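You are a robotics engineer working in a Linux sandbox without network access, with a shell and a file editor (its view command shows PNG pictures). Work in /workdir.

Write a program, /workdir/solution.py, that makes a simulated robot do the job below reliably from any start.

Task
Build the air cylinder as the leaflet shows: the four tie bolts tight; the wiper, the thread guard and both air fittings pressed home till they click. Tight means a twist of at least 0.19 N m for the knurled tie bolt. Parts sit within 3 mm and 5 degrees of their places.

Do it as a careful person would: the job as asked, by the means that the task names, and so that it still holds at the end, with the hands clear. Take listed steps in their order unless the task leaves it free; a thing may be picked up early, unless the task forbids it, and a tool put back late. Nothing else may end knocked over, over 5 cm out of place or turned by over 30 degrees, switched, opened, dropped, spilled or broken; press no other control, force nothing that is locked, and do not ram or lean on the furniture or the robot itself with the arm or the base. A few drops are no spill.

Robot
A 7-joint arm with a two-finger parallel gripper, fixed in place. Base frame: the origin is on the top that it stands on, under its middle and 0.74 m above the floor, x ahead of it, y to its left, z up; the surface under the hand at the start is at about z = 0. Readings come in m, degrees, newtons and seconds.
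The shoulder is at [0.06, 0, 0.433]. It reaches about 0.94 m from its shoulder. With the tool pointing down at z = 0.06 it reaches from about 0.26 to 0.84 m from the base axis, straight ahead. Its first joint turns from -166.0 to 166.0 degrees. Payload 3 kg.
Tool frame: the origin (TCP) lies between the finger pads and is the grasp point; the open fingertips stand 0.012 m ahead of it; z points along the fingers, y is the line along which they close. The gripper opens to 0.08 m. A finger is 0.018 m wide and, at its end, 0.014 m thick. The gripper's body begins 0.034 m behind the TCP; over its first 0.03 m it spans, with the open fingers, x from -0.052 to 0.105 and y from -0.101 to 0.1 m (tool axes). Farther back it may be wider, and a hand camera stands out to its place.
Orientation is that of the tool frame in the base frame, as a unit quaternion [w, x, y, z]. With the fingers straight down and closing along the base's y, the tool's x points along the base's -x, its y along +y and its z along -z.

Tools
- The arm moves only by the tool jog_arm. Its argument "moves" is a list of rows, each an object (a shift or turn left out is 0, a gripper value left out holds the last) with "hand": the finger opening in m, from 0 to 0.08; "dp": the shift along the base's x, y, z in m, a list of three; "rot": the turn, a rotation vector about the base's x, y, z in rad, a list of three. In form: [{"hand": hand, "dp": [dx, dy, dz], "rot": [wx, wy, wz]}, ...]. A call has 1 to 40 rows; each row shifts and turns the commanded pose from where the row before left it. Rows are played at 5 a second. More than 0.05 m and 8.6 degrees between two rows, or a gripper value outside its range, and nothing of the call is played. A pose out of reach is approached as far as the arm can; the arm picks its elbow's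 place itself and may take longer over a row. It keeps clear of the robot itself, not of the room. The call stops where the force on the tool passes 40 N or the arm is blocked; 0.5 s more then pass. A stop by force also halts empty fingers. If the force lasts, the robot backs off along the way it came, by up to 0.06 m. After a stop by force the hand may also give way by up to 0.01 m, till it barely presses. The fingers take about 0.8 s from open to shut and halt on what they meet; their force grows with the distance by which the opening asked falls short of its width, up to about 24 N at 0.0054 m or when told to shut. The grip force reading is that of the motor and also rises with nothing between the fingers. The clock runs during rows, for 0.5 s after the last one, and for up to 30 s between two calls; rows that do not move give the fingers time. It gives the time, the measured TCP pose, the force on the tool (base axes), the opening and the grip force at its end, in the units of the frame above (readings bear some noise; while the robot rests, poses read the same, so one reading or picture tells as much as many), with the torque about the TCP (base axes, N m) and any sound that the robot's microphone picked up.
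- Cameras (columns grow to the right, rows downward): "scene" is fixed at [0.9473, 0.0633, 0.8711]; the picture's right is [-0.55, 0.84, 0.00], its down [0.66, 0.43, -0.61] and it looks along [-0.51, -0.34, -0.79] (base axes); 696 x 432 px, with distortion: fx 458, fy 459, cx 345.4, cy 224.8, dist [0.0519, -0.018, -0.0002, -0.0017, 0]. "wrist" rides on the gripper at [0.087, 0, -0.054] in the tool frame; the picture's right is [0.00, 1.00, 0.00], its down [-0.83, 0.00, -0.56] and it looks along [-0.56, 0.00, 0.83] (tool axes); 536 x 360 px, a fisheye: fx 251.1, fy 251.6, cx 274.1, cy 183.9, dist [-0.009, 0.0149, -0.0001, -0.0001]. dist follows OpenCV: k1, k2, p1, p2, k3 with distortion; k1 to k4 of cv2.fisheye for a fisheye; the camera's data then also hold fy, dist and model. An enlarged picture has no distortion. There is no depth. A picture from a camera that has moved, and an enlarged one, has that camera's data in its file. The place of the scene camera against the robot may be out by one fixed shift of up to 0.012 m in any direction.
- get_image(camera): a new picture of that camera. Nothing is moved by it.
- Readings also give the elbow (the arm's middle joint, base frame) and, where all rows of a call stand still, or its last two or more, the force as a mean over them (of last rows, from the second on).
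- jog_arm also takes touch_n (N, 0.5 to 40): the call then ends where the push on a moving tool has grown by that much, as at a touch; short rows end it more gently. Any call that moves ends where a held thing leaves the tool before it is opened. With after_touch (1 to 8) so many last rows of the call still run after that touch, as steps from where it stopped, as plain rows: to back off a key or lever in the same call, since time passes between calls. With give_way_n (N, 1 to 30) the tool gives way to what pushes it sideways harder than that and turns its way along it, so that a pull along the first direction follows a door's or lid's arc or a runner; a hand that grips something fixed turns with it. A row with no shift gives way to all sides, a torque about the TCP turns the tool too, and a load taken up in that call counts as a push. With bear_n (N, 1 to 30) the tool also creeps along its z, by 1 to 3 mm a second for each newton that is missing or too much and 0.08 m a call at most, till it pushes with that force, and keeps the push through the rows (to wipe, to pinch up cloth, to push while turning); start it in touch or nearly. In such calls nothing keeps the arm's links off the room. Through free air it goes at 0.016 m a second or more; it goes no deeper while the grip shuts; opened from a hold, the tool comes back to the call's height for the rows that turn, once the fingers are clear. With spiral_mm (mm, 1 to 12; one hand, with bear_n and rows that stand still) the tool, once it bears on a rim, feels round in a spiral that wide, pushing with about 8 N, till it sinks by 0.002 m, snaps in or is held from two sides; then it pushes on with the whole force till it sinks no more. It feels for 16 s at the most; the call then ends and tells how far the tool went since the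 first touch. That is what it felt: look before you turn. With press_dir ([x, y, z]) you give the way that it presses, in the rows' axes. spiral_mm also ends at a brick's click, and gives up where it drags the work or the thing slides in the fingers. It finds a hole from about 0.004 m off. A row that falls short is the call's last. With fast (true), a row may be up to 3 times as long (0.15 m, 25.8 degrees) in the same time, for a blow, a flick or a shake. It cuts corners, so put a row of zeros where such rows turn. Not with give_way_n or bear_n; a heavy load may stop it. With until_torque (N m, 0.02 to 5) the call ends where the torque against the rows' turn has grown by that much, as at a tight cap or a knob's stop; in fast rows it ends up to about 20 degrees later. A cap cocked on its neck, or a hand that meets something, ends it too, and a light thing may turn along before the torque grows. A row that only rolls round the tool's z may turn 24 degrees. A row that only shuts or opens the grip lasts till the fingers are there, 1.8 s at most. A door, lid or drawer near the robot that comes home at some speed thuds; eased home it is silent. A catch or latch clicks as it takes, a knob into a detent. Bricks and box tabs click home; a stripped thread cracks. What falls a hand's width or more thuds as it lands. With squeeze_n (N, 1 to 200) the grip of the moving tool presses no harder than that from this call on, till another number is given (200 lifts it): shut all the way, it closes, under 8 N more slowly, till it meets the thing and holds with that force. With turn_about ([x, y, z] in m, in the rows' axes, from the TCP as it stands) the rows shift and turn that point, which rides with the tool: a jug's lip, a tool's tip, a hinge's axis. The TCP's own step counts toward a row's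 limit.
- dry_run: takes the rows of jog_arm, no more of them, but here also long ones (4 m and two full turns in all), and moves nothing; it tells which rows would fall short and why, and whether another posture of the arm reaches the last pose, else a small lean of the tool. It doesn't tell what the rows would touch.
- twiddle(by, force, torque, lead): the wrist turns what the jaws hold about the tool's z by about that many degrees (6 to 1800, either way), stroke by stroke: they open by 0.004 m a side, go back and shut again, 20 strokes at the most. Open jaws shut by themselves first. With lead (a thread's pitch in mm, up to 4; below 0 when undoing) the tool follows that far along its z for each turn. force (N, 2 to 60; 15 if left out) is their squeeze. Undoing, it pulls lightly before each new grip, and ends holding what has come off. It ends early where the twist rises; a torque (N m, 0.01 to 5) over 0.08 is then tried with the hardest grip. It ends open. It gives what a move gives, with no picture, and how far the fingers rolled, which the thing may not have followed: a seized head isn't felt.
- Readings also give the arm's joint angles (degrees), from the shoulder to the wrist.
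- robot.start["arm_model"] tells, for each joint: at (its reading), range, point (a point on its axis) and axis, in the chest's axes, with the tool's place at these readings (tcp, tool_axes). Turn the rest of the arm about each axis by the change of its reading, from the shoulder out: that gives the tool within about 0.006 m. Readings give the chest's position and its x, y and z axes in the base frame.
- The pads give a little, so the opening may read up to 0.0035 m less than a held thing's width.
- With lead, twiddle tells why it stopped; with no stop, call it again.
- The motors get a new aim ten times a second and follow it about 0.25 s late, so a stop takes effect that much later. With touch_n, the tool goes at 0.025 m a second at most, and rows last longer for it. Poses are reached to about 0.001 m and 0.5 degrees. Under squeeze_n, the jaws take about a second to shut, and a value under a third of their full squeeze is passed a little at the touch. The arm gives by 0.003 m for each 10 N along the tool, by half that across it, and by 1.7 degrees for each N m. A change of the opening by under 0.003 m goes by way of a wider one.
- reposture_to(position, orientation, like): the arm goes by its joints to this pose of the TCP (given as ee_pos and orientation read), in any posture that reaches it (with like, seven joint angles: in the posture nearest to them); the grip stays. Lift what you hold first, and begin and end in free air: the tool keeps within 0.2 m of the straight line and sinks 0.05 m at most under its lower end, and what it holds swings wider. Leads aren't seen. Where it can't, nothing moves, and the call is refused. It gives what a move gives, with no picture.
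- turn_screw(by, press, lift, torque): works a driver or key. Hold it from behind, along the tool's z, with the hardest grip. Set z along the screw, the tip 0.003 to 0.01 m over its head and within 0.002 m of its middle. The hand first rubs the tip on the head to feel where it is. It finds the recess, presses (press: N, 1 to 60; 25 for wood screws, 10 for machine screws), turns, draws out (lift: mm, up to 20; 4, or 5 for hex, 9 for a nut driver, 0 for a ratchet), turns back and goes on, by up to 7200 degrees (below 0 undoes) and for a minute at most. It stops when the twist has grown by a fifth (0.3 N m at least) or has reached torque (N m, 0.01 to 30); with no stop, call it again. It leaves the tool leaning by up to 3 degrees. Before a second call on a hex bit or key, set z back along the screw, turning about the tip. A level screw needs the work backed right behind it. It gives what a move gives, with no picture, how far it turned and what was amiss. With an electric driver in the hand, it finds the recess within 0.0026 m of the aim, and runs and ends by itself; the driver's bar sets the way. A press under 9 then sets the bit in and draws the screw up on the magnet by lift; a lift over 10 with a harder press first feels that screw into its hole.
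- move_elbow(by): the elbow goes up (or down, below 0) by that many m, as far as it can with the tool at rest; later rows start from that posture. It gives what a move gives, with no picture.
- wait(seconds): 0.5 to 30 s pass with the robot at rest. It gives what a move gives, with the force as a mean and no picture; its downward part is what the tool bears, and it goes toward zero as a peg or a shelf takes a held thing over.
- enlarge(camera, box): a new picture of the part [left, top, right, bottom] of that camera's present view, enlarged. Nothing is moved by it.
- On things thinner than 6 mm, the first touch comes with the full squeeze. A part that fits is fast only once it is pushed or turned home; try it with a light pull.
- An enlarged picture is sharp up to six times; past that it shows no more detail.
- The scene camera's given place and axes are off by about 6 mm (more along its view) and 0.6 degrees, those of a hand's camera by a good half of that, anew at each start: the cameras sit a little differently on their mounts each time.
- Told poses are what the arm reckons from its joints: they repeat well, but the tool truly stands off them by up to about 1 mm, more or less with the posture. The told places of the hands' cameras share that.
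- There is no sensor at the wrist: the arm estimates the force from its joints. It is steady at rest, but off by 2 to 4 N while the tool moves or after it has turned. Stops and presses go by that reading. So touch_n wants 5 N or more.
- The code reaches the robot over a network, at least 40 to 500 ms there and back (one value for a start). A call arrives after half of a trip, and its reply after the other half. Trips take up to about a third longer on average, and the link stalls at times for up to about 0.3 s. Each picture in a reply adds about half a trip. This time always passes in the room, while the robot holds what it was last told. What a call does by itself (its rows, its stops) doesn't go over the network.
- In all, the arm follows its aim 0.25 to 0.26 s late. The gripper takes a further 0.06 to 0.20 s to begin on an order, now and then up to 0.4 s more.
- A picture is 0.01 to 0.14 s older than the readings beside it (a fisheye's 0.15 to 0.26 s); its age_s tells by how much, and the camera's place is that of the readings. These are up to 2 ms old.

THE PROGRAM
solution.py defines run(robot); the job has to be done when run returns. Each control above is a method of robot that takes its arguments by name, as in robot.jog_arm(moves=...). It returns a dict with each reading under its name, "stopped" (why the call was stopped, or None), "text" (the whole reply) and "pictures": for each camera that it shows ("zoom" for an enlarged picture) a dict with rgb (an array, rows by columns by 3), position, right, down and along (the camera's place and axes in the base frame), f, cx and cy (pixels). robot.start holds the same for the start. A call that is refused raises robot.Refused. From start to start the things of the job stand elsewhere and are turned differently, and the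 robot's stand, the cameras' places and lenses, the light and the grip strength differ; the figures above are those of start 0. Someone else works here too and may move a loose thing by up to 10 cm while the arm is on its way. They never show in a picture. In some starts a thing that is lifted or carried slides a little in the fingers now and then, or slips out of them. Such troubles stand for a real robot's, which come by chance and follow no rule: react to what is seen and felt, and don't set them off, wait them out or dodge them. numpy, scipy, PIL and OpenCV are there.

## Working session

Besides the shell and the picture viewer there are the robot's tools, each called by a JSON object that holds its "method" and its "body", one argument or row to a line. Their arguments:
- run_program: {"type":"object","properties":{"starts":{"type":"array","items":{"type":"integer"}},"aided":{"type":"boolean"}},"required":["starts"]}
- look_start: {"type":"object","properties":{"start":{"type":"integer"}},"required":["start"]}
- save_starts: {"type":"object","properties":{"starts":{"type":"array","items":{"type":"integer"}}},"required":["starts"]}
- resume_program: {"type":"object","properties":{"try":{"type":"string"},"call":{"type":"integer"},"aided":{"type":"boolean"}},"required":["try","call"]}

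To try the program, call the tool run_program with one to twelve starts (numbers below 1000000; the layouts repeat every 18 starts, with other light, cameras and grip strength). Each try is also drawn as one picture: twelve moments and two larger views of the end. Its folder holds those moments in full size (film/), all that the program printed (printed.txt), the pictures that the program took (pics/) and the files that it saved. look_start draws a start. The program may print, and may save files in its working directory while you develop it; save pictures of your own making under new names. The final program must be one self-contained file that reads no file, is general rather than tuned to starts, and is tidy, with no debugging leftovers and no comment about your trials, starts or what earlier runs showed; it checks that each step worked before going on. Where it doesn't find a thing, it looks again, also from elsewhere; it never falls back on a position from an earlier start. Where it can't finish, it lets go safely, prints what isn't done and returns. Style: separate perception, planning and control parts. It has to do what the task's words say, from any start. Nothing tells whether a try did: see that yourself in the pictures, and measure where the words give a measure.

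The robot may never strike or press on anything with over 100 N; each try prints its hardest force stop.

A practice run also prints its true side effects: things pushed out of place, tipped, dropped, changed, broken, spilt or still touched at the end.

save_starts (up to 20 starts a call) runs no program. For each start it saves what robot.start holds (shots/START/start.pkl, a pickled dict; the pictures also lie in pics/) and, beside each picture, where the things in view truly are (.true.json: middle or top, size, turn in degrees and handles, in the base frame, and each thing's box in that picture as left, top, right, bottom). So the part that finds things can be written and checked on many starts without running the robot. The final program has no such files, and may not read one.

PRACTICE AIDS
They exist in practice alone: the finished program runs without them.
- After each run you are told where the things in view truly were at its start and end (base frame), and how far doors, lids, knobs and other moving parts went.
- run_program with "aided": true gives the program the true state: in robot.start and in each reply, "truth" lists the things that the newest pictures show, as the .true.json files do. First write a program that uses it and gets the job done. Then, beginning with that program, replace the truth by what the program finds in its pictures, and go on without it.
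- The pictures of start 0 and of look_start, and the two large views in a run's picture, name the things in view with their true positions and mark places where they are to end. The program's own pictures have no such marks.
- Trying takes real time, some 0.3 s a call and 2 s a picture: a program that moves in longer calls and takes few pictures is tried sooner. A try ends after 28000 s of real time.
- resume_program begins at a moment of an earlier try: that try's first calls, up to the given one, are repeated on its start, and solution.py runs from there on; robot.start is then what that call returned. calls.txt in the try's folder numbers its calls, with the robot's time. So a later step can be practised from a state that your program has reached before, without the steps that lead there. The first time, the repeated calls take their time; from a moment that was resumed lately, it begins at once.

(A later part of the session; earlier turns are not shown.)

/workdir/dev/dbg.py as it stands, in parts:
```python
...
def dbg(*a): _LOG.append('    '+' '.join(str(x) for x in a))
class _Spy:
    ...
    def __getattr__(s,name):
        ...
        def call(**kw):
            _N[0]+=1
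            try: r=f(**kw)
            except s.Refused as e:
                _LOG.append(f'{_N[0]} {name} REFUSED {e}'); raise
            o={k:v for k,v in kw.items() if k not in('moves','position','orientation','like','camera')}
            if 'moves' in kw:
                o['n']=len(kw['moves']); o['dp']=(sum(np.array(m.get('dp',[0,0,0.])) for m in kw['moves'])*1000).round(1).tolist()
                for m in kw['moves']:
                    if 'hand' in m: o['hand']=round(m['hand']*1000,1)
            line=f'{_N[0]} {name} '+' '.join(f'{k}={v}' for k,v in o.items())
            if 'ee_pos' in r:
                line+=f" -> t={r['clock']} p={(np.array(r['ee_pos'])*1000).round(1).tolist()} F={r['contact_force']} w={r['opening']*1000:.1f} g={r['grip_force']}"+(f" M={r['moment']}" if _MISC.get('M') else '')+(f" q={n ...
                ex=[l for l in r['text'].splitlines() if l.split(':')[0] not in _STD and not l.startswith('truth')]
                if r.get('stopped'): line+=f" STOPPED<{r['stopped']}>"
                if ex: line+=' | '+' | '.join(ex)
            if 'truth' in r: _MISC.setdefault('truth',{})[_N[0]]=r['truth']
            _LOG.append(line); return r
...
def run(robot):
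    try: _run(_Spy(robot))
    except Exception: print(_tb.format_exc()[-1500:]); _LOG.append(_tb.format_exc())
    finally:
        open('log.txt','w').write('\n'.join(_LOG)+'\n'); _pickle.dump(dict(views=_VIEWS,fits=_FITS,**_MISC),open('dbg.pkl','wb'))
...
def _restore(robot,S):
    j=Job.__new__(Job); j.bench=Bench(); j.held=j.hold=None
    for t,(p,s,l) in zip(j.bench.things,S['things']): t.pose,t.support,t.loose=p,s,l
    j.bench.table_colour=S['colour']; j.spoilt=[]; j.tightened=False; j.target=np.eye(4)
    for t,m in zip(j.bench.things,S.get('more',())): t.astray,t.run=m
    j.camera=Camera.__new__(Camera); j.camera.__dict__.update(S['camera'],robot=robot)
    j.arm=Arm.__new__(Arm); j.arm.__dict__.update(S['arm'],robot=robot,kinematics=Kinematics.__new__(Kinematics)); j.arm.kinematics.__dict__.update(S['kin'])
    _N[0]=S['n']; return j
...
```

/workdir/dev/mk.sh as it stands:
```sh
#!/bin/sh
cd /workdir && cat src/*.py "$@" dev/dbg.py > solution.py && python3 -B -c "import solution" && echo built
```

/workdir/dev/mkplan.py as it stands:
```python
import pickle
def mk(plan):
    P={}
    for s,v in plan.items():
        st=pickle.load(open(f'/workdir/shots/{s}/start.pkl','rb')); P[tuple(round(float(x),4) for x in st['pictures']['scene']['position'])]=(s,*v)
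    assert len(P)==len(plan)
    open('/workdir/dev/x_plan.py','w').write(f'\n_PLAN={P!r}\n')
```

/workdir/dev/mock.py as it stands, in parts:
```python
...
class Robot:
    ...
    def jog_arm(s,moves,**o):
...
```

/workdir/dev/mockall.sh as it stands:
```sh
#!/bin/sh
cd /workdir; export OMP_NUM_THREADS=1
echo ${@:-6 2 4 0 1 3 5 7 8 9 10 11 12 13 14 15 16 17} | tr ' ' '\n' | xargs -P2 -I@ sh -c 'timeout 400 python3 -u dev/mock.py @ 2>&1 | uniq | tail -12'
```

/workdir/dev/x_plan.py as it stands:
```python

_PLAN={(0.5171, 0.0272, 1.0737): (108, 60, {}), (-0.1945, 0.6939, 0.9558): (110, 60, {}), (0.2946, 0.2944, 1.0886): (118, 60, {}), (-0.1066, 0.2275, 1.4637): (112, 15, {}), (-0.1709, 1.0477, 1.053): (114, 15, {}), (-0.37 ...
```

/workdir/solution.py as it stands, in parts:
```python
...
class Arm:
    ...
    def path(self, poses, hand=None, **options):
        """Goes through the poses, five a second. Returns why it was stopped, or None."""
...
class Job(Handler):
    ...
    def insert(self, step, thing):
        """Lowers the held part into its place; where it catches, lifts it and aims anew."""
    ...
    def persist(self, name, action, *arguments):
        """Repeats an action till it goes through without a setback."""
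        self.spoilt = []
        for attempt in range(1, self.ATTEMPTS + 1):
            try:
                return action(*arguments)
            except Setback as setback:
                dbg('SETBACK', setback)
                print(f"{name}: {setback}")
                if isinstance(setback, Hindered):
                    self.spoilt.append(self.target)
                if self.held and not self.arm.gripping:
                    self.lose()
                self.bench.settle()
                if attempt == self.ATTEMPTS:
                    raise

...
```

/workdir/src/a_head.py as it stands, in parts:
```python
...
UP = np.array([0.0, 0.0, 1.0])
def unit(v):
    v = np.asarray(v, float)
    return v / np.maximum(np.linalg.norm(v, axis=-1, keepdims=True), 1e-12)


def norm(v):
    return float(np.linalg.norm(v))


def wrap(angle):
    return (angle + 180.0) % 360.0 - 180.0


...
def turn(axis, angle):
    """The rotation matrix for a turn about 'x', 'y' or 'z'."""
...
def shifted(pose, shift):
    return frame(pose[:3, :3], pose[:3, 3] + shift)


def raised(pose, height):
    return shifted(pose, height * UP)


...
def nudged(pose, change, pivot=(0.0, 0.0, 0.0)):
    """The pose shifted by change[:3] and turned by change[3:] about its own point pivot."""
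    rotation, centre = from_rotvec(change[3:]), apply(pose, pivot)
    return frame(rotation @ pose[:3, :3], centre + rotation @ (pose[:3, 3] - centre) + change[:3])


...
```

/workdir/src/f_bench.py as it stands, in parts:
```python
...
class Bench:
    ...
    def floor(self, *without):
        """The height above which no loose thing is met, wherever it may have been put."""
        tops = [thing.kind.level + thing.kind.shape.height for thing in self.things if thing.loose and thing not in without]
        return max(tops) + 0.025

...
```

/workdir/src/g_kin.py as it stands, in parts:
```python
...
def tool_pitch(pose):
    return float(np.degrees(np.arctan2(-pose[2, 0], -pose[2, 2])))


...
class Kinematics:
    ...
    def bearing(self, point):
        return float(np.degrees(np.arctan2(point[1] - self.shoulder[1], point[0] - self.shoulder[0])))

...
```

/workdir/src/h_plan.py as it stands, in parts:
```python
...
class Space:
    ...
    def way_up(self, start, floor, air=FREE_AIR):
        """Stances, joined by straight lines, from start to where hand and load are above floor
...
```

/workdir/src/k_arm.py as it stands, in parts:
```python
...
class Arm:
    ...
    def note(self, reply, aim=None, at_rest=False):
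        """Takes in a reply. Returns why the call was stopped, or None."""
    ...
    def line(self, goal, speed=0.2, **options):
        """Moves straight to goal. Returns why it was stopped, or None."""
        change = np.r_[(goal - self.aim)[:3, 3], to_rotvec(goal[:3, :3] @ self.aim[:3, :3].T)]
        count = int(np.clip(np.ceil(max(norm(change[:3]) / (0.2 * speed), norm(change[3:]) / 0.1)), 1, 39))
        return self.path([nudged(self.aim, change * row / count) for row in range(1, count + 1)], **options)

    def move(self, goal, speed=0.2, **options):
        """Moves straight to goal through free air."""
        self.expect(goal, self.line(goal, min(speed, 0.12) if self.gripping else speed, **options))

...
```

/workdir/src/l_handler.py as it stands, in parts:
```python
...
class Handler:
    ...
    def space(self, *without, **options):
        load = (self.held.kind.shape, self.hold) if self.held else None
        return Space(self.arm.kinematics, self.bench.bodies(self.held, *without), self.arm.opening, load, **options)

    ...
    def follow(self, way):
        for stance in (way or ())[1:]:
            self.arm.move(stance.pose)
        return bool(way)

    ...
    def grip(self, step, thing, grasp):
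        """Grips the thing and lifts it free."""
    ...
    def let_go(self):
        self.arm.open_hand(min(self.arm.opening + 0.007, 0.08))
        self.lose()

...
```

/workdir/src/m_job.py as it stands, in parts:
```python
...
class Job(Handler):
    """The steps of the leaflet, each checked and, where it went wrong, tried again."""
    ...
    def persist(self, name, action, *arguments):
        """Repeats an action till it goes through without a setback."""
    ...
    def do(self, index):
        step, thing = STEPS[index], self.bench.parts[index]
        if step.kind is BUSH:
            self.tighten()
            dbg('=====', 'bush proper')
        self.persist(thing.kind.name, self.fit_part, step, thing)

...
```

```bash
cd /workdir && cat > dev/x_drop.py <<'E'
def _run(robot):
    start,last,drops=_PLAN[min(_PLAN,key=lambda k:norm(np.subtract(k,robot.start['pictures']['scene']['position'])))]
    rng=np.random.default_rng(start); j=Job(robot)
    if not drops: return j.run()
    Job.tighten=lambda j:None; Job.ATTEMPTS=7; grip=Job.grip
    def g(j,step,thing,grasp):
        grip(j,step,thing,grasp); mode=drops.pop(j.bench.parts.index(thing),None); a=j.arm
        if not mode: return
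        if mode=='C': rows=[{'hand':a.opening+.006},{},{},{'hand':0.}]
        elif mode=='T':
            j.follow(j.space().way_up(a.stance,.10))
            ax=a.aim[:3,1]*(1 if tool_pitch(a.aim)>-25 else -1)*(1 if rng.uniform()<.5 or tool_pitch(a.aim)<-25 else -1)
            a.line(nudged(raised(a.aim,.02),np.r_[0,0,0,ax*.5]),touch_n=15)
            r=(ax*.14).tolist(); rows=[{'rot':r},{'rot':r,'hand':min(a.opening+.02,.08)},{'rot':r},{},{},{'hand':0.}]
        else:
            way=j.space().way_up(a.stance,j.bench.floor(thing)); d=unit((way[1].pose-way[0].pose)[:3,3]); L=norm((way[1].pose-way[0].pose)[:3,3])
            if mode=='A': a.move(shifted(a.aim,d*rng.uniform(0,max(L-.06,.001))))
            else: j.follow(way); d=turn('z',a.kinematics.bearing(a.aim[:3,3])+90*np.sign(wrap(a.kinematics.bearing(j.bench.base.middle)-a.kinematics.bearing(a.aim[:3,3]))))[:,0]*1.4
            dp=(d*.02).tolist(); rows=[{'dp':dp,'hand':a.opening+.008},{'dp':dp},{'dp':dp},{},{'hand':0.}]
        dbg('DROP',mode)
        robot.jog_arm(moves=[{'rot':[0.,0.,0.],**r} for r in rows]); a.note(robot.jog_arm(moves=[{'hand':0.},a.STILL]))
    Job.grip=g
    j.persist("looking round",j.prepare)
    for i in range(last+1):
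        try: j.do(i)
        except Setback:
            dbg('GAVE UP',i); print('GAVE UP',i)
            if i in (0,2,6,7) or j.arm.reply['clock']>1500: return
            if j.held: j.let_go()
E
sed -i "s/if name in('reposture_to','twiddle') else/if name in('reposture_to','twiddle') or any(any(m.get('rot',[0])) and norm(m['rot'])>.03 for m in kw.get('moves',())) else/" dev/dbg.py; sed -i 's/j.held=j.hold=None/j.held=j.hold=j.grip_used=None/' dev/dbg.py; cat dev/res.py
```

```text
# res.py RUN index [last] [extra.py]: builds a solution.py that resumes at that step; prints the call number
import sys,pickle,subprocess,base64
run,i=sys.argv[1],int(sys.argv[2]); last=int(sys.argv[3]) if len(sys.argv)>3 else 16
S=pickle.load(open(f'/workdir/runs/{run}/dbg.pkl','rb'))['snap'][i]
subprocess.run(['/workdir/dev/mk.sh'])
open('/workdir/solution.py','a').write(f'''
import base64 as _b64
_S=_pickle.loads(_b64.b64decode({base64.b64encode(S)!r}))
def _run(robot):
    j=_restore(robot,_S)
    for i in range({i},{last}+1): j.do(i)
'''+''.join(open(f).read() for f in sys.argv[4:]))
print('call',pickle.loads(S)['n'])
```

{"method": "save_starts", "body": {
  "starts": [144,145,146,147,148,149,150,151,153,154,156,157]
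}}

```text
shots/144: start.pkl, pics/000_scene.true.json, pics/000_wrist.true.json
shots/145: start.pkl, pics/000_scene.true.json, pics/000_wrist.true.json
shots/146: start.pkl, pics/000_scene.true.json, pics/000_wrist.true.json
shots/147: start.pkl, pics/000_scene.true.json, pics/000_wrist.true.json
shots/148: start.pkl, pics/000_scene.true.json, pics/000_wrist.true.json
shots/149: start.pkl, pics/000_scene.true.json, pics/000_wrist.true.json
shots/150: start.pkl, pics/000_scene.true.json, pics/000_wrist.true.json
shots/151: start.pkl, pics/000_scene.true.json, pics/000_wrist.true.json
shots/153: start.pkl, pics/000_scene.true.json, pics/000_wrist.true.json
shots/154: start.pkl, pics/000_scene.true.json, pics/000_wrist.true.json
shots/156: start.pkl, pics/000_scene.true.json, pics/000_wrist.true.json
shots/157: start.pkl, pics/000_scene.true.json, pics/000_wrist.true.json
```

```bash
cd /workdir && python3 - <<'E'
import sys; sys.path.insert(0,'dev')
from mkplan import mk
T=lambda *a:{i:'T' for i in a}
mk({149:(16,{}),146:(16,{}),150:(16,{}),144:(8,T(1,2,6,7,8)),145:(8,T(0,2,6,7)),147:(8,T(2,4,6,7,8)),148:(8,T(2,3,6,7)),151:(8,T(2,6,7,8)),153:(8,T(1,2,6,7)),154:(16,T(7,12,14,15,16)),156:(16,T(7,13,14,15)),157:(8,T(2,5,6,7,8))})
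E
dev/mk.sh && cat dev/x_plan.py dev/x_drop.py >> solution.py && sed -i 's/print(f"{name}: {setback}")/pass/' solution.py && python3 -c "import solution"; (nohup sh -c 'export OMP_NUM_THREADS=1; python3 dev/mock4.py 0 10 0 4 12 > /tmp/m1.txt 2>&1 & python3 dev/mock4.py 0 10 13 14 15 > /tmp/m2.txt 2>&1; wait; dev/mockall.sh > /tmp/mockall.txt' >/dev/null 2>&1 &)
```

```text
built
```

{"method": "run_program", "body": {
  "starts": [144,145,146,147,148,149,150,151,153,154,156,157],
  "aided": true
}}

```text
start 144: the program ran to its end; ended at 993 s after 473 calls; force stops 0; side effects: cy cap was dropped, not set down; cy barrel was dropped, not set down; cy piston was dropped, not set down; cy bolt0 was dropped, not set down; picture: runs/022_start144/film.png
truly, at the start (base frame, m): barrel seal middle [0.505, -0.178, 0.012], turned -179.0 degrees; yellow end stop middle [0.591, -0.311, 0.007], turned 67.0 degrees; cylinder barrel middle [0.395, -0.448, 0.045], turned -4.0 degrees; piston rod middle [0.784, -0.301, 0.075], turned -168.0 degrees; sensor ring middle [0.671, -0.472, 0.005], turned 78.0 degrees; stroke spacer middle [0.506, -0.079, 0.009], turned 67.0 degrees; bumper ring middle [0.73, -0.228, 0.005], turned -95.0 degrees; cylinder head middle [0.359, -0.16, 0.021], turned -158.0 degrees; bronze rod bush middle [-0.008, -0.422, 0.014], turned -109.0 degrees; knurled tie bolt middle [0.26, -0.41, 0.077], turned -167.0 degrees; knurled tie bolt middle [0.199, -0.423, 0.077], turned -167.0 degrees; knurled tie bolt middle [0.143, -0.437, 0.077], turned -167.0 degrees; knurled tie bolt middle [0.082, -0.45, 0.077], turned -167.0 degrees; rod wiper middle [0.18, -0.267, 0.009], turned 95.0 degrees; red thread guard middle [0.507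, -0.46, 0.01], turned -45.0 degrees; green air fitting middle [0.217, -0.359, 0.045], turned -167.0 degrees
truly, at the end (base frame, m): cylinder barrel middle [0.43, -0.33, 0.077], turned -9.0 degrees; piston rod middle [0.431, -0.33, 0.111], turned 102.0 degrees; cylinder head middle [0.412, -0.33, 0.135], turned 180.0 degrees; bronze rod bush middle [-0.008, -0.422, 0.014], turned -109.0 degrees; knurled tie bolt middle [0.396, -0.364, 0.103], turned -124.0 degrees; knurled tie bolt middle [0.199, -0.423, 0.077], turned -167.0 degrees; knurled tie bolt middle [0.143, -0.437, 0.077], turned -167.0 degrees; knurled tie bolt middle [0.082, -0.45, 0.077], turned -167.0 degrees; rod wiper middle [0.18, -0.267, 0.009], turned 95.0 degrees; red thread guard middle [0.507, -0.46, 0.01], turned -45.0 degrees; green air fitting middle [0.217, -0.359, 0.045], turned -167.0 degrees; yellow air fitting middle [0.1, -0.385, 0.045], turned -167.0 degrees; air cylinder leaflet middle [0.381, -0.628, 0.133], turned 175.0 degrees; seal rest middle [0.506, -0.177, 0.005], turned -179.0 degrees; bolt stand middle [0.165, -0.401, 0.02], turned -167.0 degrees

start 145: the program ran to its end; ended at 419 s after 203 calls; force stops 0; side effects: cy pad on the floor; picture: runs/022_start145/film.png
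truly, at the start (base frame, m): barrel seal middle [0.144, 0.618, 0.012], turned -122.0 degrees; yellow end stop middle [0.036, 0.673, 0.007], turned 37.0 degrees; cylinder barrel middle [0.434, 0.646, 0.045], turned 66.0 degrees; piston rod middle [0.358, 0.785, 0.075], turned 151.0 degrees; sensor ring middle [0.167, 0.8, 0.005], turned 117.0 degrees; stroke spacer middle [0.314, 0.664, 0.009], turned -71.0 degrees; bumper ring middle [0.494, 0.486, 0.005], turned 81.0 degrees; cylinder head middle [0.146, 0.462, 0.021], turned -24.0 degrees; bronze rod bush middle [0.48, 0.222, 0.014], turned 127.0 degrees; knurled tie bolt middle [0.411, 0.272, 0.077], turned -107.0 degrees; knurled tie bolt middle [0.391, 0.213, 0.077], turned -107.0 degrees; knurled tie bolt middle [0.375, 0.157, 0.077], turned -107.0 degrees; knurled tie bolt middle [0.356, 0.098, 0.077], turned -107.0 degrees; rod wiper middle [0.561, 0.14, 0.009], turned -39.0 degrees; red thread guard middle [0.248, 0.727, 0.01], turned -13.0 degrees; green air fitting middle [0.344, 0.26, 0.045], turned -107.0 degrees
truly, at the end (base frame, m): barrel seal middle [0.144, 0.618, 0.012], turned -122.0 degrees; cylinder barrel middle [0.434, 0.646, 0.045], turned 66.0 degrees; piston rod middle [0.358, 0.785, 0.075], turned 151.0 degrees; sensor ring middle [0.167, 0.8, 0.005], turned 117.0 degrees; stroke spacer middle [0.314, 0.664, 0.009], turned -71.0 degrees; bumper ring middle [0.494, 0.486, 0.005], turned 81.0 degrees; cylinder head middle [0.146, 0.462, 0.021], turned -24.0 degrees; bronze rod bush middle [0.48, 0.222, 0.014], turned 127.0 degrees; knurled tie bolt middle [0.411, 0.272, 0.077], turned -107.0 degrees; knurled tie bolt middle [0.391, 0.213, 0.077], turned -107.0 degrees; knurled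 tie bolt middle [0.375, 0.157, 0.077], turned -107.0 degrees; knurled tie bolt middle [0.356, 0.098, 0.077], turned -107.0 degrees; rod wiper middle [0.561, 0.14, 0.009], turned -39.0 degrees; red thread guard middle [0.248, 0.727, 0.01], turned -13.0 degrees; green air fitting middle [0.344, 0.26, 0.045], turned -107.0 degrees; yellow air fitting middle [0.309, 0.146, 0.045], turned -107.0 degrees
GAVE UP 0

start 146: the program ran to its end; ended at 1559 s after 672 calls; force stops 0; side effects: none; picture: runs/022_start146/film.png
truly, at the start (base frame, m): barrel seal middle [0.263, 0.469, 0.012], turned -130.0 degrees; yellow end stop middle [0.289, 0.731, 0.007], turned 128.0 degrees; cylinder barrel middle [0.431, 0.179, 0.045], turned -123.0 degrees; piston rod middle [0.377, 0.471, 0.075], turned 115.0 degrees; sensor ring middle [0.145, 0.284, 0.005], turned 23.0 degrees; stroke spacer middle [0.395, 0.276, 0.009], turned -176.0 degrees; bumper ring middle [0.393, 0.57, 0.005], turned -69.0 degrees; cylinder head middle [0.238, 0.078, 0.021], turned 30.0 degrees; bronze rod bush middle [0.451, -0.192, 0.014], turned -53.0 degrees; knurled tie bolt middle [0.432, 0.063, 0.077], turned -94.0 degrees; knurled tie bolt middle [0.428, 0.0, 0.077], turned -94.0 degrees; knurled tie bolt middle [0.425, -0.057, 0.077], turned -94.0 degrees; knurled tie bolt middle [0.42, -0.119, 0.077], turned -94.0 degrees; rod wiper middle [0.218, -0.105, 0.009], turned -32.0 degrees; red thread guard middle [0.427, 0.627, 0.01], turned 146.0 degrees; green air fitting middle [0.371, 0.036, 0.045], turned -94.0 degrees
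truly, at the end (base frame, m): cylinder barrel middle [0.281, 0.28, 0.077], turned -135.0 degrees; piston rod middle [0.281, 0.28, 0.111], turned 110.0 degrees; cylinder head middle [0.281, 0.262, 0.135], turned -92.0 degrees; bronze rod bush middle [0.451, -0.192, 0.014], turned -53.0 degrees; knurled tie bolt middle [0.314, 0.246, 0.103], turned -59.0 degrees; knurled tie bolt middle [0.428, 0.0, 0.077], turned -94.0 degrees; knurled tie bolt middle [0.425, -0.057, 0.077], turned -94.0 degrees; knurled tie bolt middle [0.249, 0.315, 0.105], turned -28.0 degrees; rod wiper middle [0.218, -0.105, 0.009], turned -32.0 degrees; red thread guard middle [0.427, 0.627, 0.01], turned 146.0 degrees; green air fitting middle [0.371, 0.036, 0.045], turned -94.0 degrees; yellow air fitting middle [0.363, -0.084, 0.045], turned -94.0 degrees; seal rest middle [0.263, 0.469, 0.005], turned -130.0 degrees
Not fitted: tie bolt, tie bolt, tie bolt, bronze rod bush, rod wiper, red thread guard, yellow air fitting, green air fitting; the tie bolts are not all tight.

start 147: the program ran to its end; ended at 820 s after 419 calls; force stops 0; side effects: none; picture: runs/022_start147/film.png
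truly, at the start (base frame, m): barrel seal middle [0.28, 0.506, 0.012], turned -105.0 degrees; yellow end stop middle [0.193, 0.373, 0.007], turned 66.0 degrees; cylinder barrel middle [0.448, 0.533, 0.045], turned -180.0 degrees; piston rod middle [0.515, 0.664, 0.075], turned -62.0 degrees; sensor ring middle [0.415, 0.645, 0.005], turned -3.0 degrees; stroke spacer middle [0.484, 0.321, 0.009], turned 133.0 degrees; bumper ring middle [0.185, 0.633, 0.005], turned 137.0 degrees; cylinder head middle [0.468, 0.227, 0.021], turned -3.0 degrees; bronze rod bush middle [0.179, 0.261, 0.014], turned -71.0 degrees; knurled tie bolt middle [0.438, 0.131, 0.077], turned -92.0 degrees; knurled tie bolt middle [0.435, 0.068, 0.077], turned -92.0 degrees; knurled tie bolt middle [0.434, 0.011, 0.077], turned -92.0 degrees; knurled tie bolt middle [0.431, -0.052, 0.077], turned -92.0 degrees; rod wiper middle [0.61, -0.015, 0.009], turned -60.0 degrees; red thread guard middle [0.156, 0.447, 0.01], turned 180.0 degrees; green air fitting middle [0.377, 0.102, 0.045], turned -92.0 degrees
truly, at the end (base frame, m): cylinder barrel middle [0.33, 0.33, 0.077], turned -93.0 degrees; piston rod middle [0.33, 0.33, 0.111], turned -114.0 degrees; cylinder head middle [0.33, 0.312, 0.135], turned -90.0 degrees; bronze rod bush middle [0.179, 0.261, 0.014], turned -71.0 degrees; knurled tie bolt middle [0.364, 0.296, 0.103], turned 3.0 degrees; knurled tie bolt middle [0.435, 0.068, 0.077], turned -92.0 degrees; knurled tie bolt middle [0.434, 0.01, 0.077], turned -92.0 degrees; knurled tie bolt middle [0.431, -0.052, 0.077], turned -92.0 degrees; red thread guard middle [0.156, 0.447, 0.01], turned 180.0 degrees; green air fitting middle [0.377, 0.102, 0.045], turned -92.0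 degrees; yellow air fitting middle [0.373, -0.018, 0.045], turned -92.0 degrees; seal rest middle [0.281, 0.506, 0.005], turned -105.0 degrees; bolt stand middle [0.405, 0.041, 0.02], turned -92.0 degrees; air cylinder leaflet middle [0.662, 0.393, 0.133], turned -90.0 degrees

start 148: the program ran to its end; ended at 644 s after 328 calls; force stops 0; side effects: none; picture: runs/022_start148/film.png
truly, at the start (base frame, m): barrel seal middle [0.25, 0.558, 0.012], turned -88.0 degrees; yellow end stop middle [0.168, 0.667, 0.007], turned 170.0 degrees; cylinder barrel middle [0.375, 0.686, 0.045], turned 100.0 degrees; piston rod middle [0.065, 0.697, 0.075], turned 5.0 degrees; sensor ring middle [0.476, 0.52, 0.005], turned 53.0 degrees; stroke spacer middle [0.372, 0.605, 0.009], turned 93.0 degrees; bumper ring middle [0.548, 0.621, 0.005], turned -50.0 degrees; cylinder head middle [0.127, 0.333, 0.021], turned 50.0 degrees; bronze rod bush middle [0.331, 0.186, 0.014], turned -78.0 degrees; knurled tie bolt middle [0.454, 0.202, 0.077], turned -82.0 degrees; knurled tie bolt middle [0.461, 0.14, 0.077], turned -82.0 degrees; knurled tie bolt middle [0.47, 0.083, 0.077], turned -82.0 degrees; knurled tie bolt middle [0.477, 0.021, 0.077], turned -82.0 degrees; rod wiper middle [0.191, 0.007, 0.009], turned 0.0 degrees; red thread guard middle [0.15, 0.567, 0.01], turned 2.0 degrees; green air fitting middle [0.399, 0.164, 0.045], turned -82.0 degrees
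truly, at the end (base frame, m): cylinder barrel middle [0.33, 0.38, 0.077], turned -50.0 degrees; piston rod middle [0.331, 0.38, 0.111], turned -34.0 degrees; cylinder head middle [0.331, 0.362, 0.135], turned -90.0 degrees; bronze rod bush middle [0.331, 0.186, 0.014], turned -78.0 degrees; knurled tie bolt middle [0.364, 0.346, 0.103], turned -67.0 degrees; knurled tie bolt middle [0.461, 0.14, 0.077], turned -82.0 degrees; knurled tie bolt middle [0.47, 0.083, 0.077], turned -82.0 degrees; knurled tie bolt middle [0.477, 0.021, 0.077], turned -82.0 degrees; rod wiper middle [0.191, 0.007, 0.009], turned 0.0 degrees; red thread guard middle [0.15, 0.567, 0.01], turned 2.0 degrees; green air fitting middle [0.399, 0.164, 0.045], turned -82.0 degrees; yellow air fitting middle [0.415, 0.045, 0.045], turned -82.0 degrees; air cylinder leaflet middle [0.647, 0.367, 0.133], turned -92.0 degrees; bolt stand middle [0.436, 0.108, 0.02], turned -82.0 degrees; seal rest middle [0.25, 0.558, 0.005], turned -88.0 degrees

start 149: the program ran to its end; ended at 1685 s after 521 calls; force stops 0; side effects: none; picture: runs/022_start149/film.png
truly, at the start (base frame, m): barrel seal middle [0.601, 0.151, 0.012], turned -112.0 degrees; yellow end stop middle [0.297, -0.102, 0.007], turned -81.0 degrees; cylinder barrel middle [0.34, 0.183, 0.045], turned 166.0 degrees; piston rod middle [0.717, 0.118, 0.075], turned 25.0 degrees; sensor ring middle [0.495, -0.146, 0.005], turned -10.0 degrees; stroke spacer middle [0.321, 0.047, 0.009], turned -172.0 degrees; bumper ring middle [0.736, 0.228, 0.005], turned 10.0 degrees; cylinder head middle [0.197, -0.056, 0.021], turned -138.0 degrees; bronze rod bush middle [0.152, -0.248, 0.014], turned 111.0 degrees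; knurled tie bolt middle [0.392, -0.308, 0.077], turned -151.0 degrees; knurled tie bolt middle [0.337, -0.338, 0.077], turned -151.0 degrees; knurled tie bolt middle [0.287, -0.367, 0.077], turned -151.0 degrees; knurled tie bolt middle [0.232, -0.396, 0.077], turned -151.0 degrees; rod wiper middle [0.311, -0.534, 0.009], turned -144.0 degrees; red thread guard middle [0.609, -0.077, 0.01], turned 93.0 degrees; green air fitting middle [0.335, -0.271, 0.045], turned -151.0 degrees
truly, at the end (base frame, m): cylinder barrel middle [0.431, -0.035, 0.076], turned -179.0 degrees; cylinder head middle [0.419, -0.048, 0.135], turned -135.0 degrees; knurled tie bolt middle [0.431, -0.083, 0.097], turned -156.0 degrees; knurled tie bolt middle [0.383, -0.035, 0.097], turned 144.0 degrees; knurled tie bolt middle [0.479, -0.035, 0.097], turned -134.0 degrees; knurled tie bolt middle [0.431, 0.013, 0.097], turned -120.0 degrees; rod wiper middle [0.431, -0.035, 0.158], turned -98.0 degrees; red thread guard middle [0.431, -0.035, 0.182], turned 83.0 degrees; green air fitting middle [0.388, 0.008, 0.041], turned -98.0 degrees; yellow air fitting middle [0.388, -0.079, 0.145], turned -59.0 degrees; seal rest middle [0.602, 0.15, 0.005], turned -112.0 degrees; air cylinder leaflet middle [0.719, -0.199, 0.133], turned -138.0 degrees; bolt stand middle [0.298, -0.326, 0.02], turned -151.0 degrees
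The cylinder is built.

start 150: the program ran to its end; ended at 2155 s after 577 calls; force stops 0; side effects: none; picture: runs/022_start150/film.png
truly, at the start (base frame, m): barrel seal middle [0.314, 0.359, 0.012], turned -72.0 degrees; yellow end stop middle [0.228, 0.501, 0.007], turned -32.0 degrees; cylinder barrel middle [0.469, 0.136, 0.045], turned -87.0 degrees; piston rod middle [0.556, 0.49, 0.075], turned -137.0 degrees; sensor ring middle [0.307, 0.64, 0.005], turned 19.0 degrees; stroke spacer middle [0.159, 0.339, 0.009], turned -67.0 degrees; bumper ring middle [0.428, 0.385, 0.005], turned -134.0 degrees; cylinder head middle [0.312, -0.027, 0.021], turned -166.0 degrees; bronze rod bush middle [0.209, -0.161, 0.014], turned 112.0 degrees; knurled tie bolt middle [0.483, -0.044, 0.077], turned -84.0 degrees; knurled tie bolt middle [0.489, -0.107, 0.077], turned -84.0 degrees; knurled tie bolt middle [0.496, -0.164, 0.077], turned -84.0 degrees; knurled tie bolt middle [0.502, -0.226, 0.077], turned -84.0 degrees; rod wiper middle [0.305, -0.216, 0.009], turned 128.0 degrees; red thread guard middle [0.21, 0.427, 0.01], turned -113.0 degrees; green air fitting middle [0.427, -0.082, 0.045], turned -84.0 degrees
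truly, at the end (base frame, m): cylinder barrel middle [0.33, 0.18, 0.076], turned -66.0 degrees; piston rod middle [0.33, 0.18, 0.111], turned 23.0 degrees; cylinder head middle [0.33, 0.162, 0.135], turned -90.0 degrees; knurled tie bolt middle [0.364, 0.214, 0.097], turned -83.0 degrees; knurled tie bolt middle [0.296, 0.146, 0.097], turned 129.0 degrees; knurled tie bolt middle [0.364, 0.146, 0.097], turned -115.0 degrees; knurled tie bolt middle [0.296, 0.214, 0.097], turned -57.0 degrees; rod wiper middle [0.33, 0.18, 0.158], turned -111.0 degrees; red thread guard middle [0.33, 0.18, 0.182], turned -135.0 degrees; green air fitting middle [0.268, 0.18, 0.041], turned 126.0 degrees; yellow air fitting middle [0.33, 0.118, 0.145], turned 10.0 degrees; seal rest middle [0.313, 0.359, 0.005], turned -72.0 degrees
The cylinder is built.

start 151: the program ran to its end; ended at 859 s after 354 calls; force stops 0; side effects: none; picture: runs/022_start151/film.png
truly, at the start (base frame, m): barrel seal middle [0.327, 0.442, 0.012], turned -97.0 degrees; yellow end stop middle [0.412, 0.429, 0.007], turned -56.0 degrees; cylinder barrel middle [0.328, 0.674, 0.045], turned -12.0 degrees; piston rod middle [0.413, 0.661, 0.075], turned -45.0 degrees; sensor ring middle [0.185, 0.317, 0.005], turned -3.0 degrees; stroke spacer middle [0.48, 0.528, 0.009], turned 113.0 degrees; bumper ring middle [0.485, 0.449, 0.005], turned 120.0 degrees; cylinder head middle [0.22, 0.085, 0.021], turned -143.0 degrees; bronze rod bush middle [0.182, 0.242, 0.014], turned -16.0 degrees; knurled tie bolt middle [0.48, 0.134, 0.077], turned -80.0 degrees; knurled tie bolt middle [0.49, 0.072, 0.077], turned -80.0 degrees; knurled tie bolt middle [0.501, 0.015, 0.077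], turned -80.0 degrees; knurled tie bolt middle [0.511, -0.047, 0.077], turned -80.0 degrees; rod wiper middle [0.323, -0.106, 0.009], turned 48.0 degrees; red thread guard middle [0.431, 0.537, 0.01], turned -55.0 degrees; green air fitting middle [0.426, 0.093, 0.045], turned -80.0 degrees
truly, at the end (base frame, m): cylinder barrel middle [0.33, 0.28, 0.077], turned -139.0 degrees; piston rod middle [0.33, 0.28, 0.111], turned -58.0 degrees; cylinder head middle [0.33, 0.262, 0.135], turned -90.0 degrees; bronze rod bush middle [0.182, 0.242, 0.014], turned -16.0 degrees; knurled tie bolt middle [0.364, 0.246, 0.103], turned 126.0 degrees; knurled tie bolt middle [0.501, 0.015, 0.077], turned -80.0 degrees; knurled tie bolt middle [0.511, -0.047, 0.077], turned -80.0 degrees; rod wiper middle [0.323, -0.106, 0.009], turned 48.0 degrees; red thread guard middle [0.431, 0.537, 0.01], turned -55.0 degrees; green air fitting middle [0.426, 0.093, 0.045], turned -80.0 degrees; yellow air fitting middle [0.447, -0.026, 0.045], turned -80.0 degrees; seal rest middle [0.327, 0.442, 0.005], turned -97.0 degrees; bolt stand middle [0.466, 0.039, 0.02], turned -80.0 degrees; air cylinder leaflet middle [0.659, 0.267, 0.133], turned -89.0 degrees

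start 153: the program ran to its end; ended at 822 s after 381 calls; force stops 0; side effects: none; picture: runs/022_start153/film.png
truly, at the start (base frame, m): barrel seal middle [0.615, -0.123, 0.012], turned 176.0 degrees; yellow end stop middle [0.445, -0.073, 0.007], turned 125.0 degrees; cylinder barrel middle [0.619, -0.292, 0.045], turned 84.0 degrees; piston rod middle [0.846, -0.297, 0.075], turned 168.0 degrees; sensor ring middle [0.368, -0.073, 0.005], turned 5.0 degrees; stroke spacer middle [0.646, -0.219, 0.009], turned -156.0 degrees; bumper ring middle [0.702, -0.174, 0.005], turned 92.0 degrees; cylinder head middle [0.242, -0.115, 0.021], turned -122.0 degrees; bronze rod bush middle [0.187, -0.258, 0.014], turned -141.0 degrees; knurled tie bolt middle [0.199, -0.405, 0.077], turned 180.0 degrees; knurled tie bolt middle [0.136, -0.404, 0.077], turned 180.0 degrees; knurled tie bolt middle [0.079, -0.405, 0.077], turned 180.0 degrees; knurled tie bolt middle [0.016, -0.404, 0.077], turned 180.0 degrees; rod wiper middle [0.278, -0.326, 0.009], turned -121.0 degrees; red thread guard middle [0.766, -0.071, 0.01], turned -99.0 degrees; green air fitting middle [0.168, -0.345, 0.045], turned 180.0 degrees
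truly, at the end (base frame, m): barrel seal middle [0.43, -0.23, 0.029], turned 169.0 degrees; cylinder barrel middle [0.43, -0.23, 0.077], turned 45.0 degrees; piston rod middle [0.429, -0.23, 0.111], turned 162.0 degrees; cylinder head middle [0.412, -0.23, 0.135], turned 180.0 degrees; bronze rod bush middle [0.187, -0.258, 0.014], turned -141.0 degrees; knurled tie bolt middle [0.396, -0.264, 0.103], turned -148.0 degrees; knurled tie bolt middle [0.136, -0.404, 0.077], turned 180.0 degrees; knurled tie bolt middle [0.079, -0.405, 0.077], turned 180.0 degrees; knurled tie bolt middle [0.016, -0.404, 0.077], turned 180.0 degrees; rod wiper middle [0.278, -0.326, 0.009], turned -121.0 degrees; red thread guard middle [0.766, -0.071, 0.01], turned -99.0 degrees; air cylinder leaflet middle [0.481, -0.512, 0.133], turned 171.0 degrees; seal rest middle [0.615, -0.124, 0.005], turned 176.0 degrees; bolt stand middle [0.108, -0.375, 0.02], turned 180.0 degrees
solution.py:475: RuntimeWarning: Mean of empty slice.
  self.view, self.share = view, float(seen.mean())
  ret = ret.dtype.type(ret / rcount)

start 154: the program ran to its end; ended at 721 s after 380 calls; force stops 0; side effects: none; picture: runs/022_start154/film.png
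truly, at the start (base frame, m): barrel seal middle [0.574, 0.19, 0.012], turned -148.0 degrees; yellow end stop middle [0.617, 0.355, 0.007], turned -4.0 degrees; cylinder barrel middle [0.558, -0.104, 0.045], turned 101.0 degrees; piston rod middle [0.733, 0.13, 0.075], turned 30.0 degrees; sensor ring middle [0.856, 0.158, 0.005], turned 5.0 degrees; stroke spacer middle [0.686, 0.271, 0.009], turned 115.0 degrees; bumper ring middle [0.745, 0.316, 0.005], turned 84.0 degrees; cylinder head middle [0.381, 0.189, 0.021], turned 97.0 degrees; bronze rod bush middle [0.107, -0.148, 0.014], turned -135.0 degrees; knurled tie bolt middle [0.417, -0.091, 0.077], turned -122.0 degrees; knurled tie bolt middle [0.384, -0.144, 0.077], turned -122.0 degrees; knurled tie bolt middle [0.354, -0.193, 0.077], turned -122.0 degrees; knurled tie bolt middle [0.32, -0.246, 0.077], turned -122.0 degrees; rod wiper middle [0.412, -0.441, 0.009], turned -86.0 degrees; red thread guard middle [0.688, 0.209, 0.01], turned -94.0 degrees; green air fitting middle [0.35, -0.086, 0.045], turned -122.0 degrees
truly, at the end (base frame, m): cylinder barrel middle [0.502, 0.035, 0.077], turned 126.0 degrees; piston rod middle [0.502, 0.035, 0.111], turned 20.0 degrees; cylinder head middle [0.489, 0.023, 0.135], turned -135.0 degrees; bronze rod bush middle [0.126, -0.204, 0.014], turned -139.0 degrees; knurled tie bolt middle [0.502, -0.013, 0.103], turned -123.0 degrees; knurled tie bolt middle [0.502, 0.084, 0.103], turned -92.0 degrees; knurled tie bolt middle [0.454, 0.036, 0.103], turned -19.0 degrees; knurled tie bolt middle [0.55, 0.036, 0.103], turned -74.0 degrees; rod wiper middle [0.412, -0.441, 0.009], turned -86.0 degrees; red thread guard middle [0.688, 0.209, 0.01], turned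 -94.0 degrees; green air fitting middle [0.35, -0.086, 0.045], turned -122.0 degrees; yellow air fitting middle [0.287, -0.188, 0.045], turned -122.0 degrees; bolt stand middle [0.344, -0.153, 0.02], turned -122.0 degrees
GAVE UP 12
GAVE UP 13
GAVE UP 14
GAVE UP 15
GAVE UP 16

start 156: the program ran to its end; ended at 1382 s after 626 calls; force stops 3, the hardest at 42 N; side effects: none; picture: runs/022_start156/film.png
truly, at the start (base frame, m): barrel seal middle [0.438, 0.246, 0.012], turned -139.0 degrees; yellow end stop middle [0.692, 0.072, 0.007], turned -159.0 degrees; cylinder barrel middle [0.641, 0.18, 0.045], turned 50.0 degrees; piston rod middle [0.663, 0.341, 0.075], turned -92.0 degrees; sensor ring middle [0.762, 0.221, 0.005], turned 110.0 degrees; stroke spacer middle [0.446, 0.347, 0.009], turned -107.0 degrees; bumper ring middle [0.576, 0.011, 0.005], turned -104.0 degrees; cylinder head middle [0.509, -0.102, 0.021], turned -141.0 degrees; bronze rod bush middle [0.295, -0.047, 0.014], turned -108.0 degrees; knurled tie bolt middle [0.373, -0.177, 0.077], turned -139.0 degrees; knurled tie bolt middle [0.326, -0.217, 0.077], turned -139.0 degrees; knurled tie bolt middle [0.282, -0.256, 0.077], turned -139.0 degrees; knurled tie bolt middle [0.234, -0.296, 0.077], turned -139.0 degrees; rod wiper middle [0.3, 0.056, 0.009], turned -70.0 degrees; red thread guard middle [0.847, 0.112, 0.01], turned 73.0 degrees; green air fitting middle [0.311, -0.152, 0.045], turned -139.0 degrees
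truly, at the end (base frame, m): barrel seal middle [0.466, 0.071, 0.029], turned 161.0 degrees; cylinder barrel middle [0.467, 0.071, 0.077], turned -5.0 degrees; piston rod middle [0.467, 0.071, 0.111], turned -112.0 degrees; cylinder head middle [0.454, 0.058, 0.135], turned -135.0 degrees; bronze rod bush middle [0.467, 0.071, 0.15], turned -114.0 degrees; knurled tie bolt middle [0.467, 0.023, 0.103], turned -106.0 degrees; knurled tie bolt middle [0.516, 0.071, 0.108], turned -41.0 degrees; knurled tie bolt middle [0.419, 0.071, 0.103], turned -44.0 degrees; knurled tie bolt middle [0.467, 0.119, 0.103], turned -77.0 degrees; rod wiper middle [0.131, -0.007, 0.009], turned -67.0 degrees; red thread guard middle [0.467, 0.071, 0.182], turned 142.0 degrees; green air fitting middle [0.423, 0.115, 0.041], turned -150.0 degrees; yellow air fitting middle [0.423, 0.027, 0.145], turned -19.0 degrees; seal rest middle [0.437, 0.246, 0.005], turned -139.0 degrees; bolt stand middle [0.285, -0.214, 0.02], turned -139.0 degrees; air cylinder leaflet middle [0.725, -0.142, 0.133], turned -135.0 degrees
GAVE UP 11
GAVE UP 13

start 157: the program ran to its end; ended at 1098 s after 407 calls; force stops 0; side effects: none; picture: runs/022_start157/film.png
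truly, at the start (base frame, m): barrel seal middle [0.205, 0.544, 0.012], turned -81.0 degrees; yellow end stop middle [0.203, 0.694, 0.007], turned -23.0 degrees; cylinder barrel middle [0.418, 0.385, 0.045], turned -15.0 degrees; piston rod middle [0.351, 0.61, 0.075], turned 164.0 degrees; sensor ring middle [0.061, 0.536, 0.005], turned 173.0 degrees; stroke spacer middle [0.3, 0.498, 0.009], turned -174.0 degrees; bumper ring middle [0.4, 0.75, 0.005], turned -68.0 degrees; cylinder head middle [0.067, 0.355, 0.021], turned -143.0 degrees; bronze rod bush middle [0.203, 0.02, 0.014], turned -47.0 degrees; knurled tie bolt middle [0.41, 0.134, 0.077], turned -88.0 degrees; knurled tie bolt middle [0.411, 0.072, 0.077], turned -88.0 degrees; knurled tie bolt middle [0.414, 0.014, 0.077], turned -88.0 degrees; knurled tie bolt middle [0.415, -0.048, 0.077], turned -88.0 degrees; rod wiper middle [0.439, 0.228, 0.009], turned 121.0 degrees; red thread guard middle [0.379, 0.529, 0.01], turned -66.0 degrees; green air fitting middle [0.351, 0.102, 0.045], turned -88.0 degrees
truly, at the end (base frame, m): cylinder barrel middle [0.28, 0.33, 0.077], turned 152.0 degrees; piston rod middle [0.28, 0.33, 0.111], turned 94.0 degrees; bumper ring middle [0.441, 0.86, 0.005], turned -60.0 degrees; cylinder head middle [0.28, 0.313, 0.135], turned -90.0 degrees; bronze rod bush middle [0.203, 0.02, 0.014], turned -47.0 degrees; knurled tie bolt middle [0.493, 0.123, 0.008], turned 2.0 degrees; knurled tie bolt middle [0.411, 0.071, 0.077], turned -88.0 degrees; knurled tie bolt middle [0.414, 0.015, 0.077], turned -88.0 degrees; knurled tie bolt middle [0.416, -0.048, 0.077], turned -88.0 degrees; rod wiper middle [0.439, 0.228, 0.009], turned 121.0 degrees; red thread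 guard middle [0.379, 0.529, 0.01], turned -66.0 degrees; green air fitting middle [0.351, 0.102, 0.045], turned -88.0 degrees; yellow air fitting middle [0.355, -0.018, 0.045], turned -88.0 degrees; bolt stand middle [0.383, 0.043, 0.02], turned -88.0 degrees; air cylinder leaflet middle [0.596, 0.373, 0.133], turned -89.0 degrees
solution.py:475: RuntimeWarning: Mean of empty slice.
  self.view, self.share = view, float(seen.mean())
  ret = ret.dtype.type(ret / rcount)
GAVE UP 5
GAVE UP 8
```

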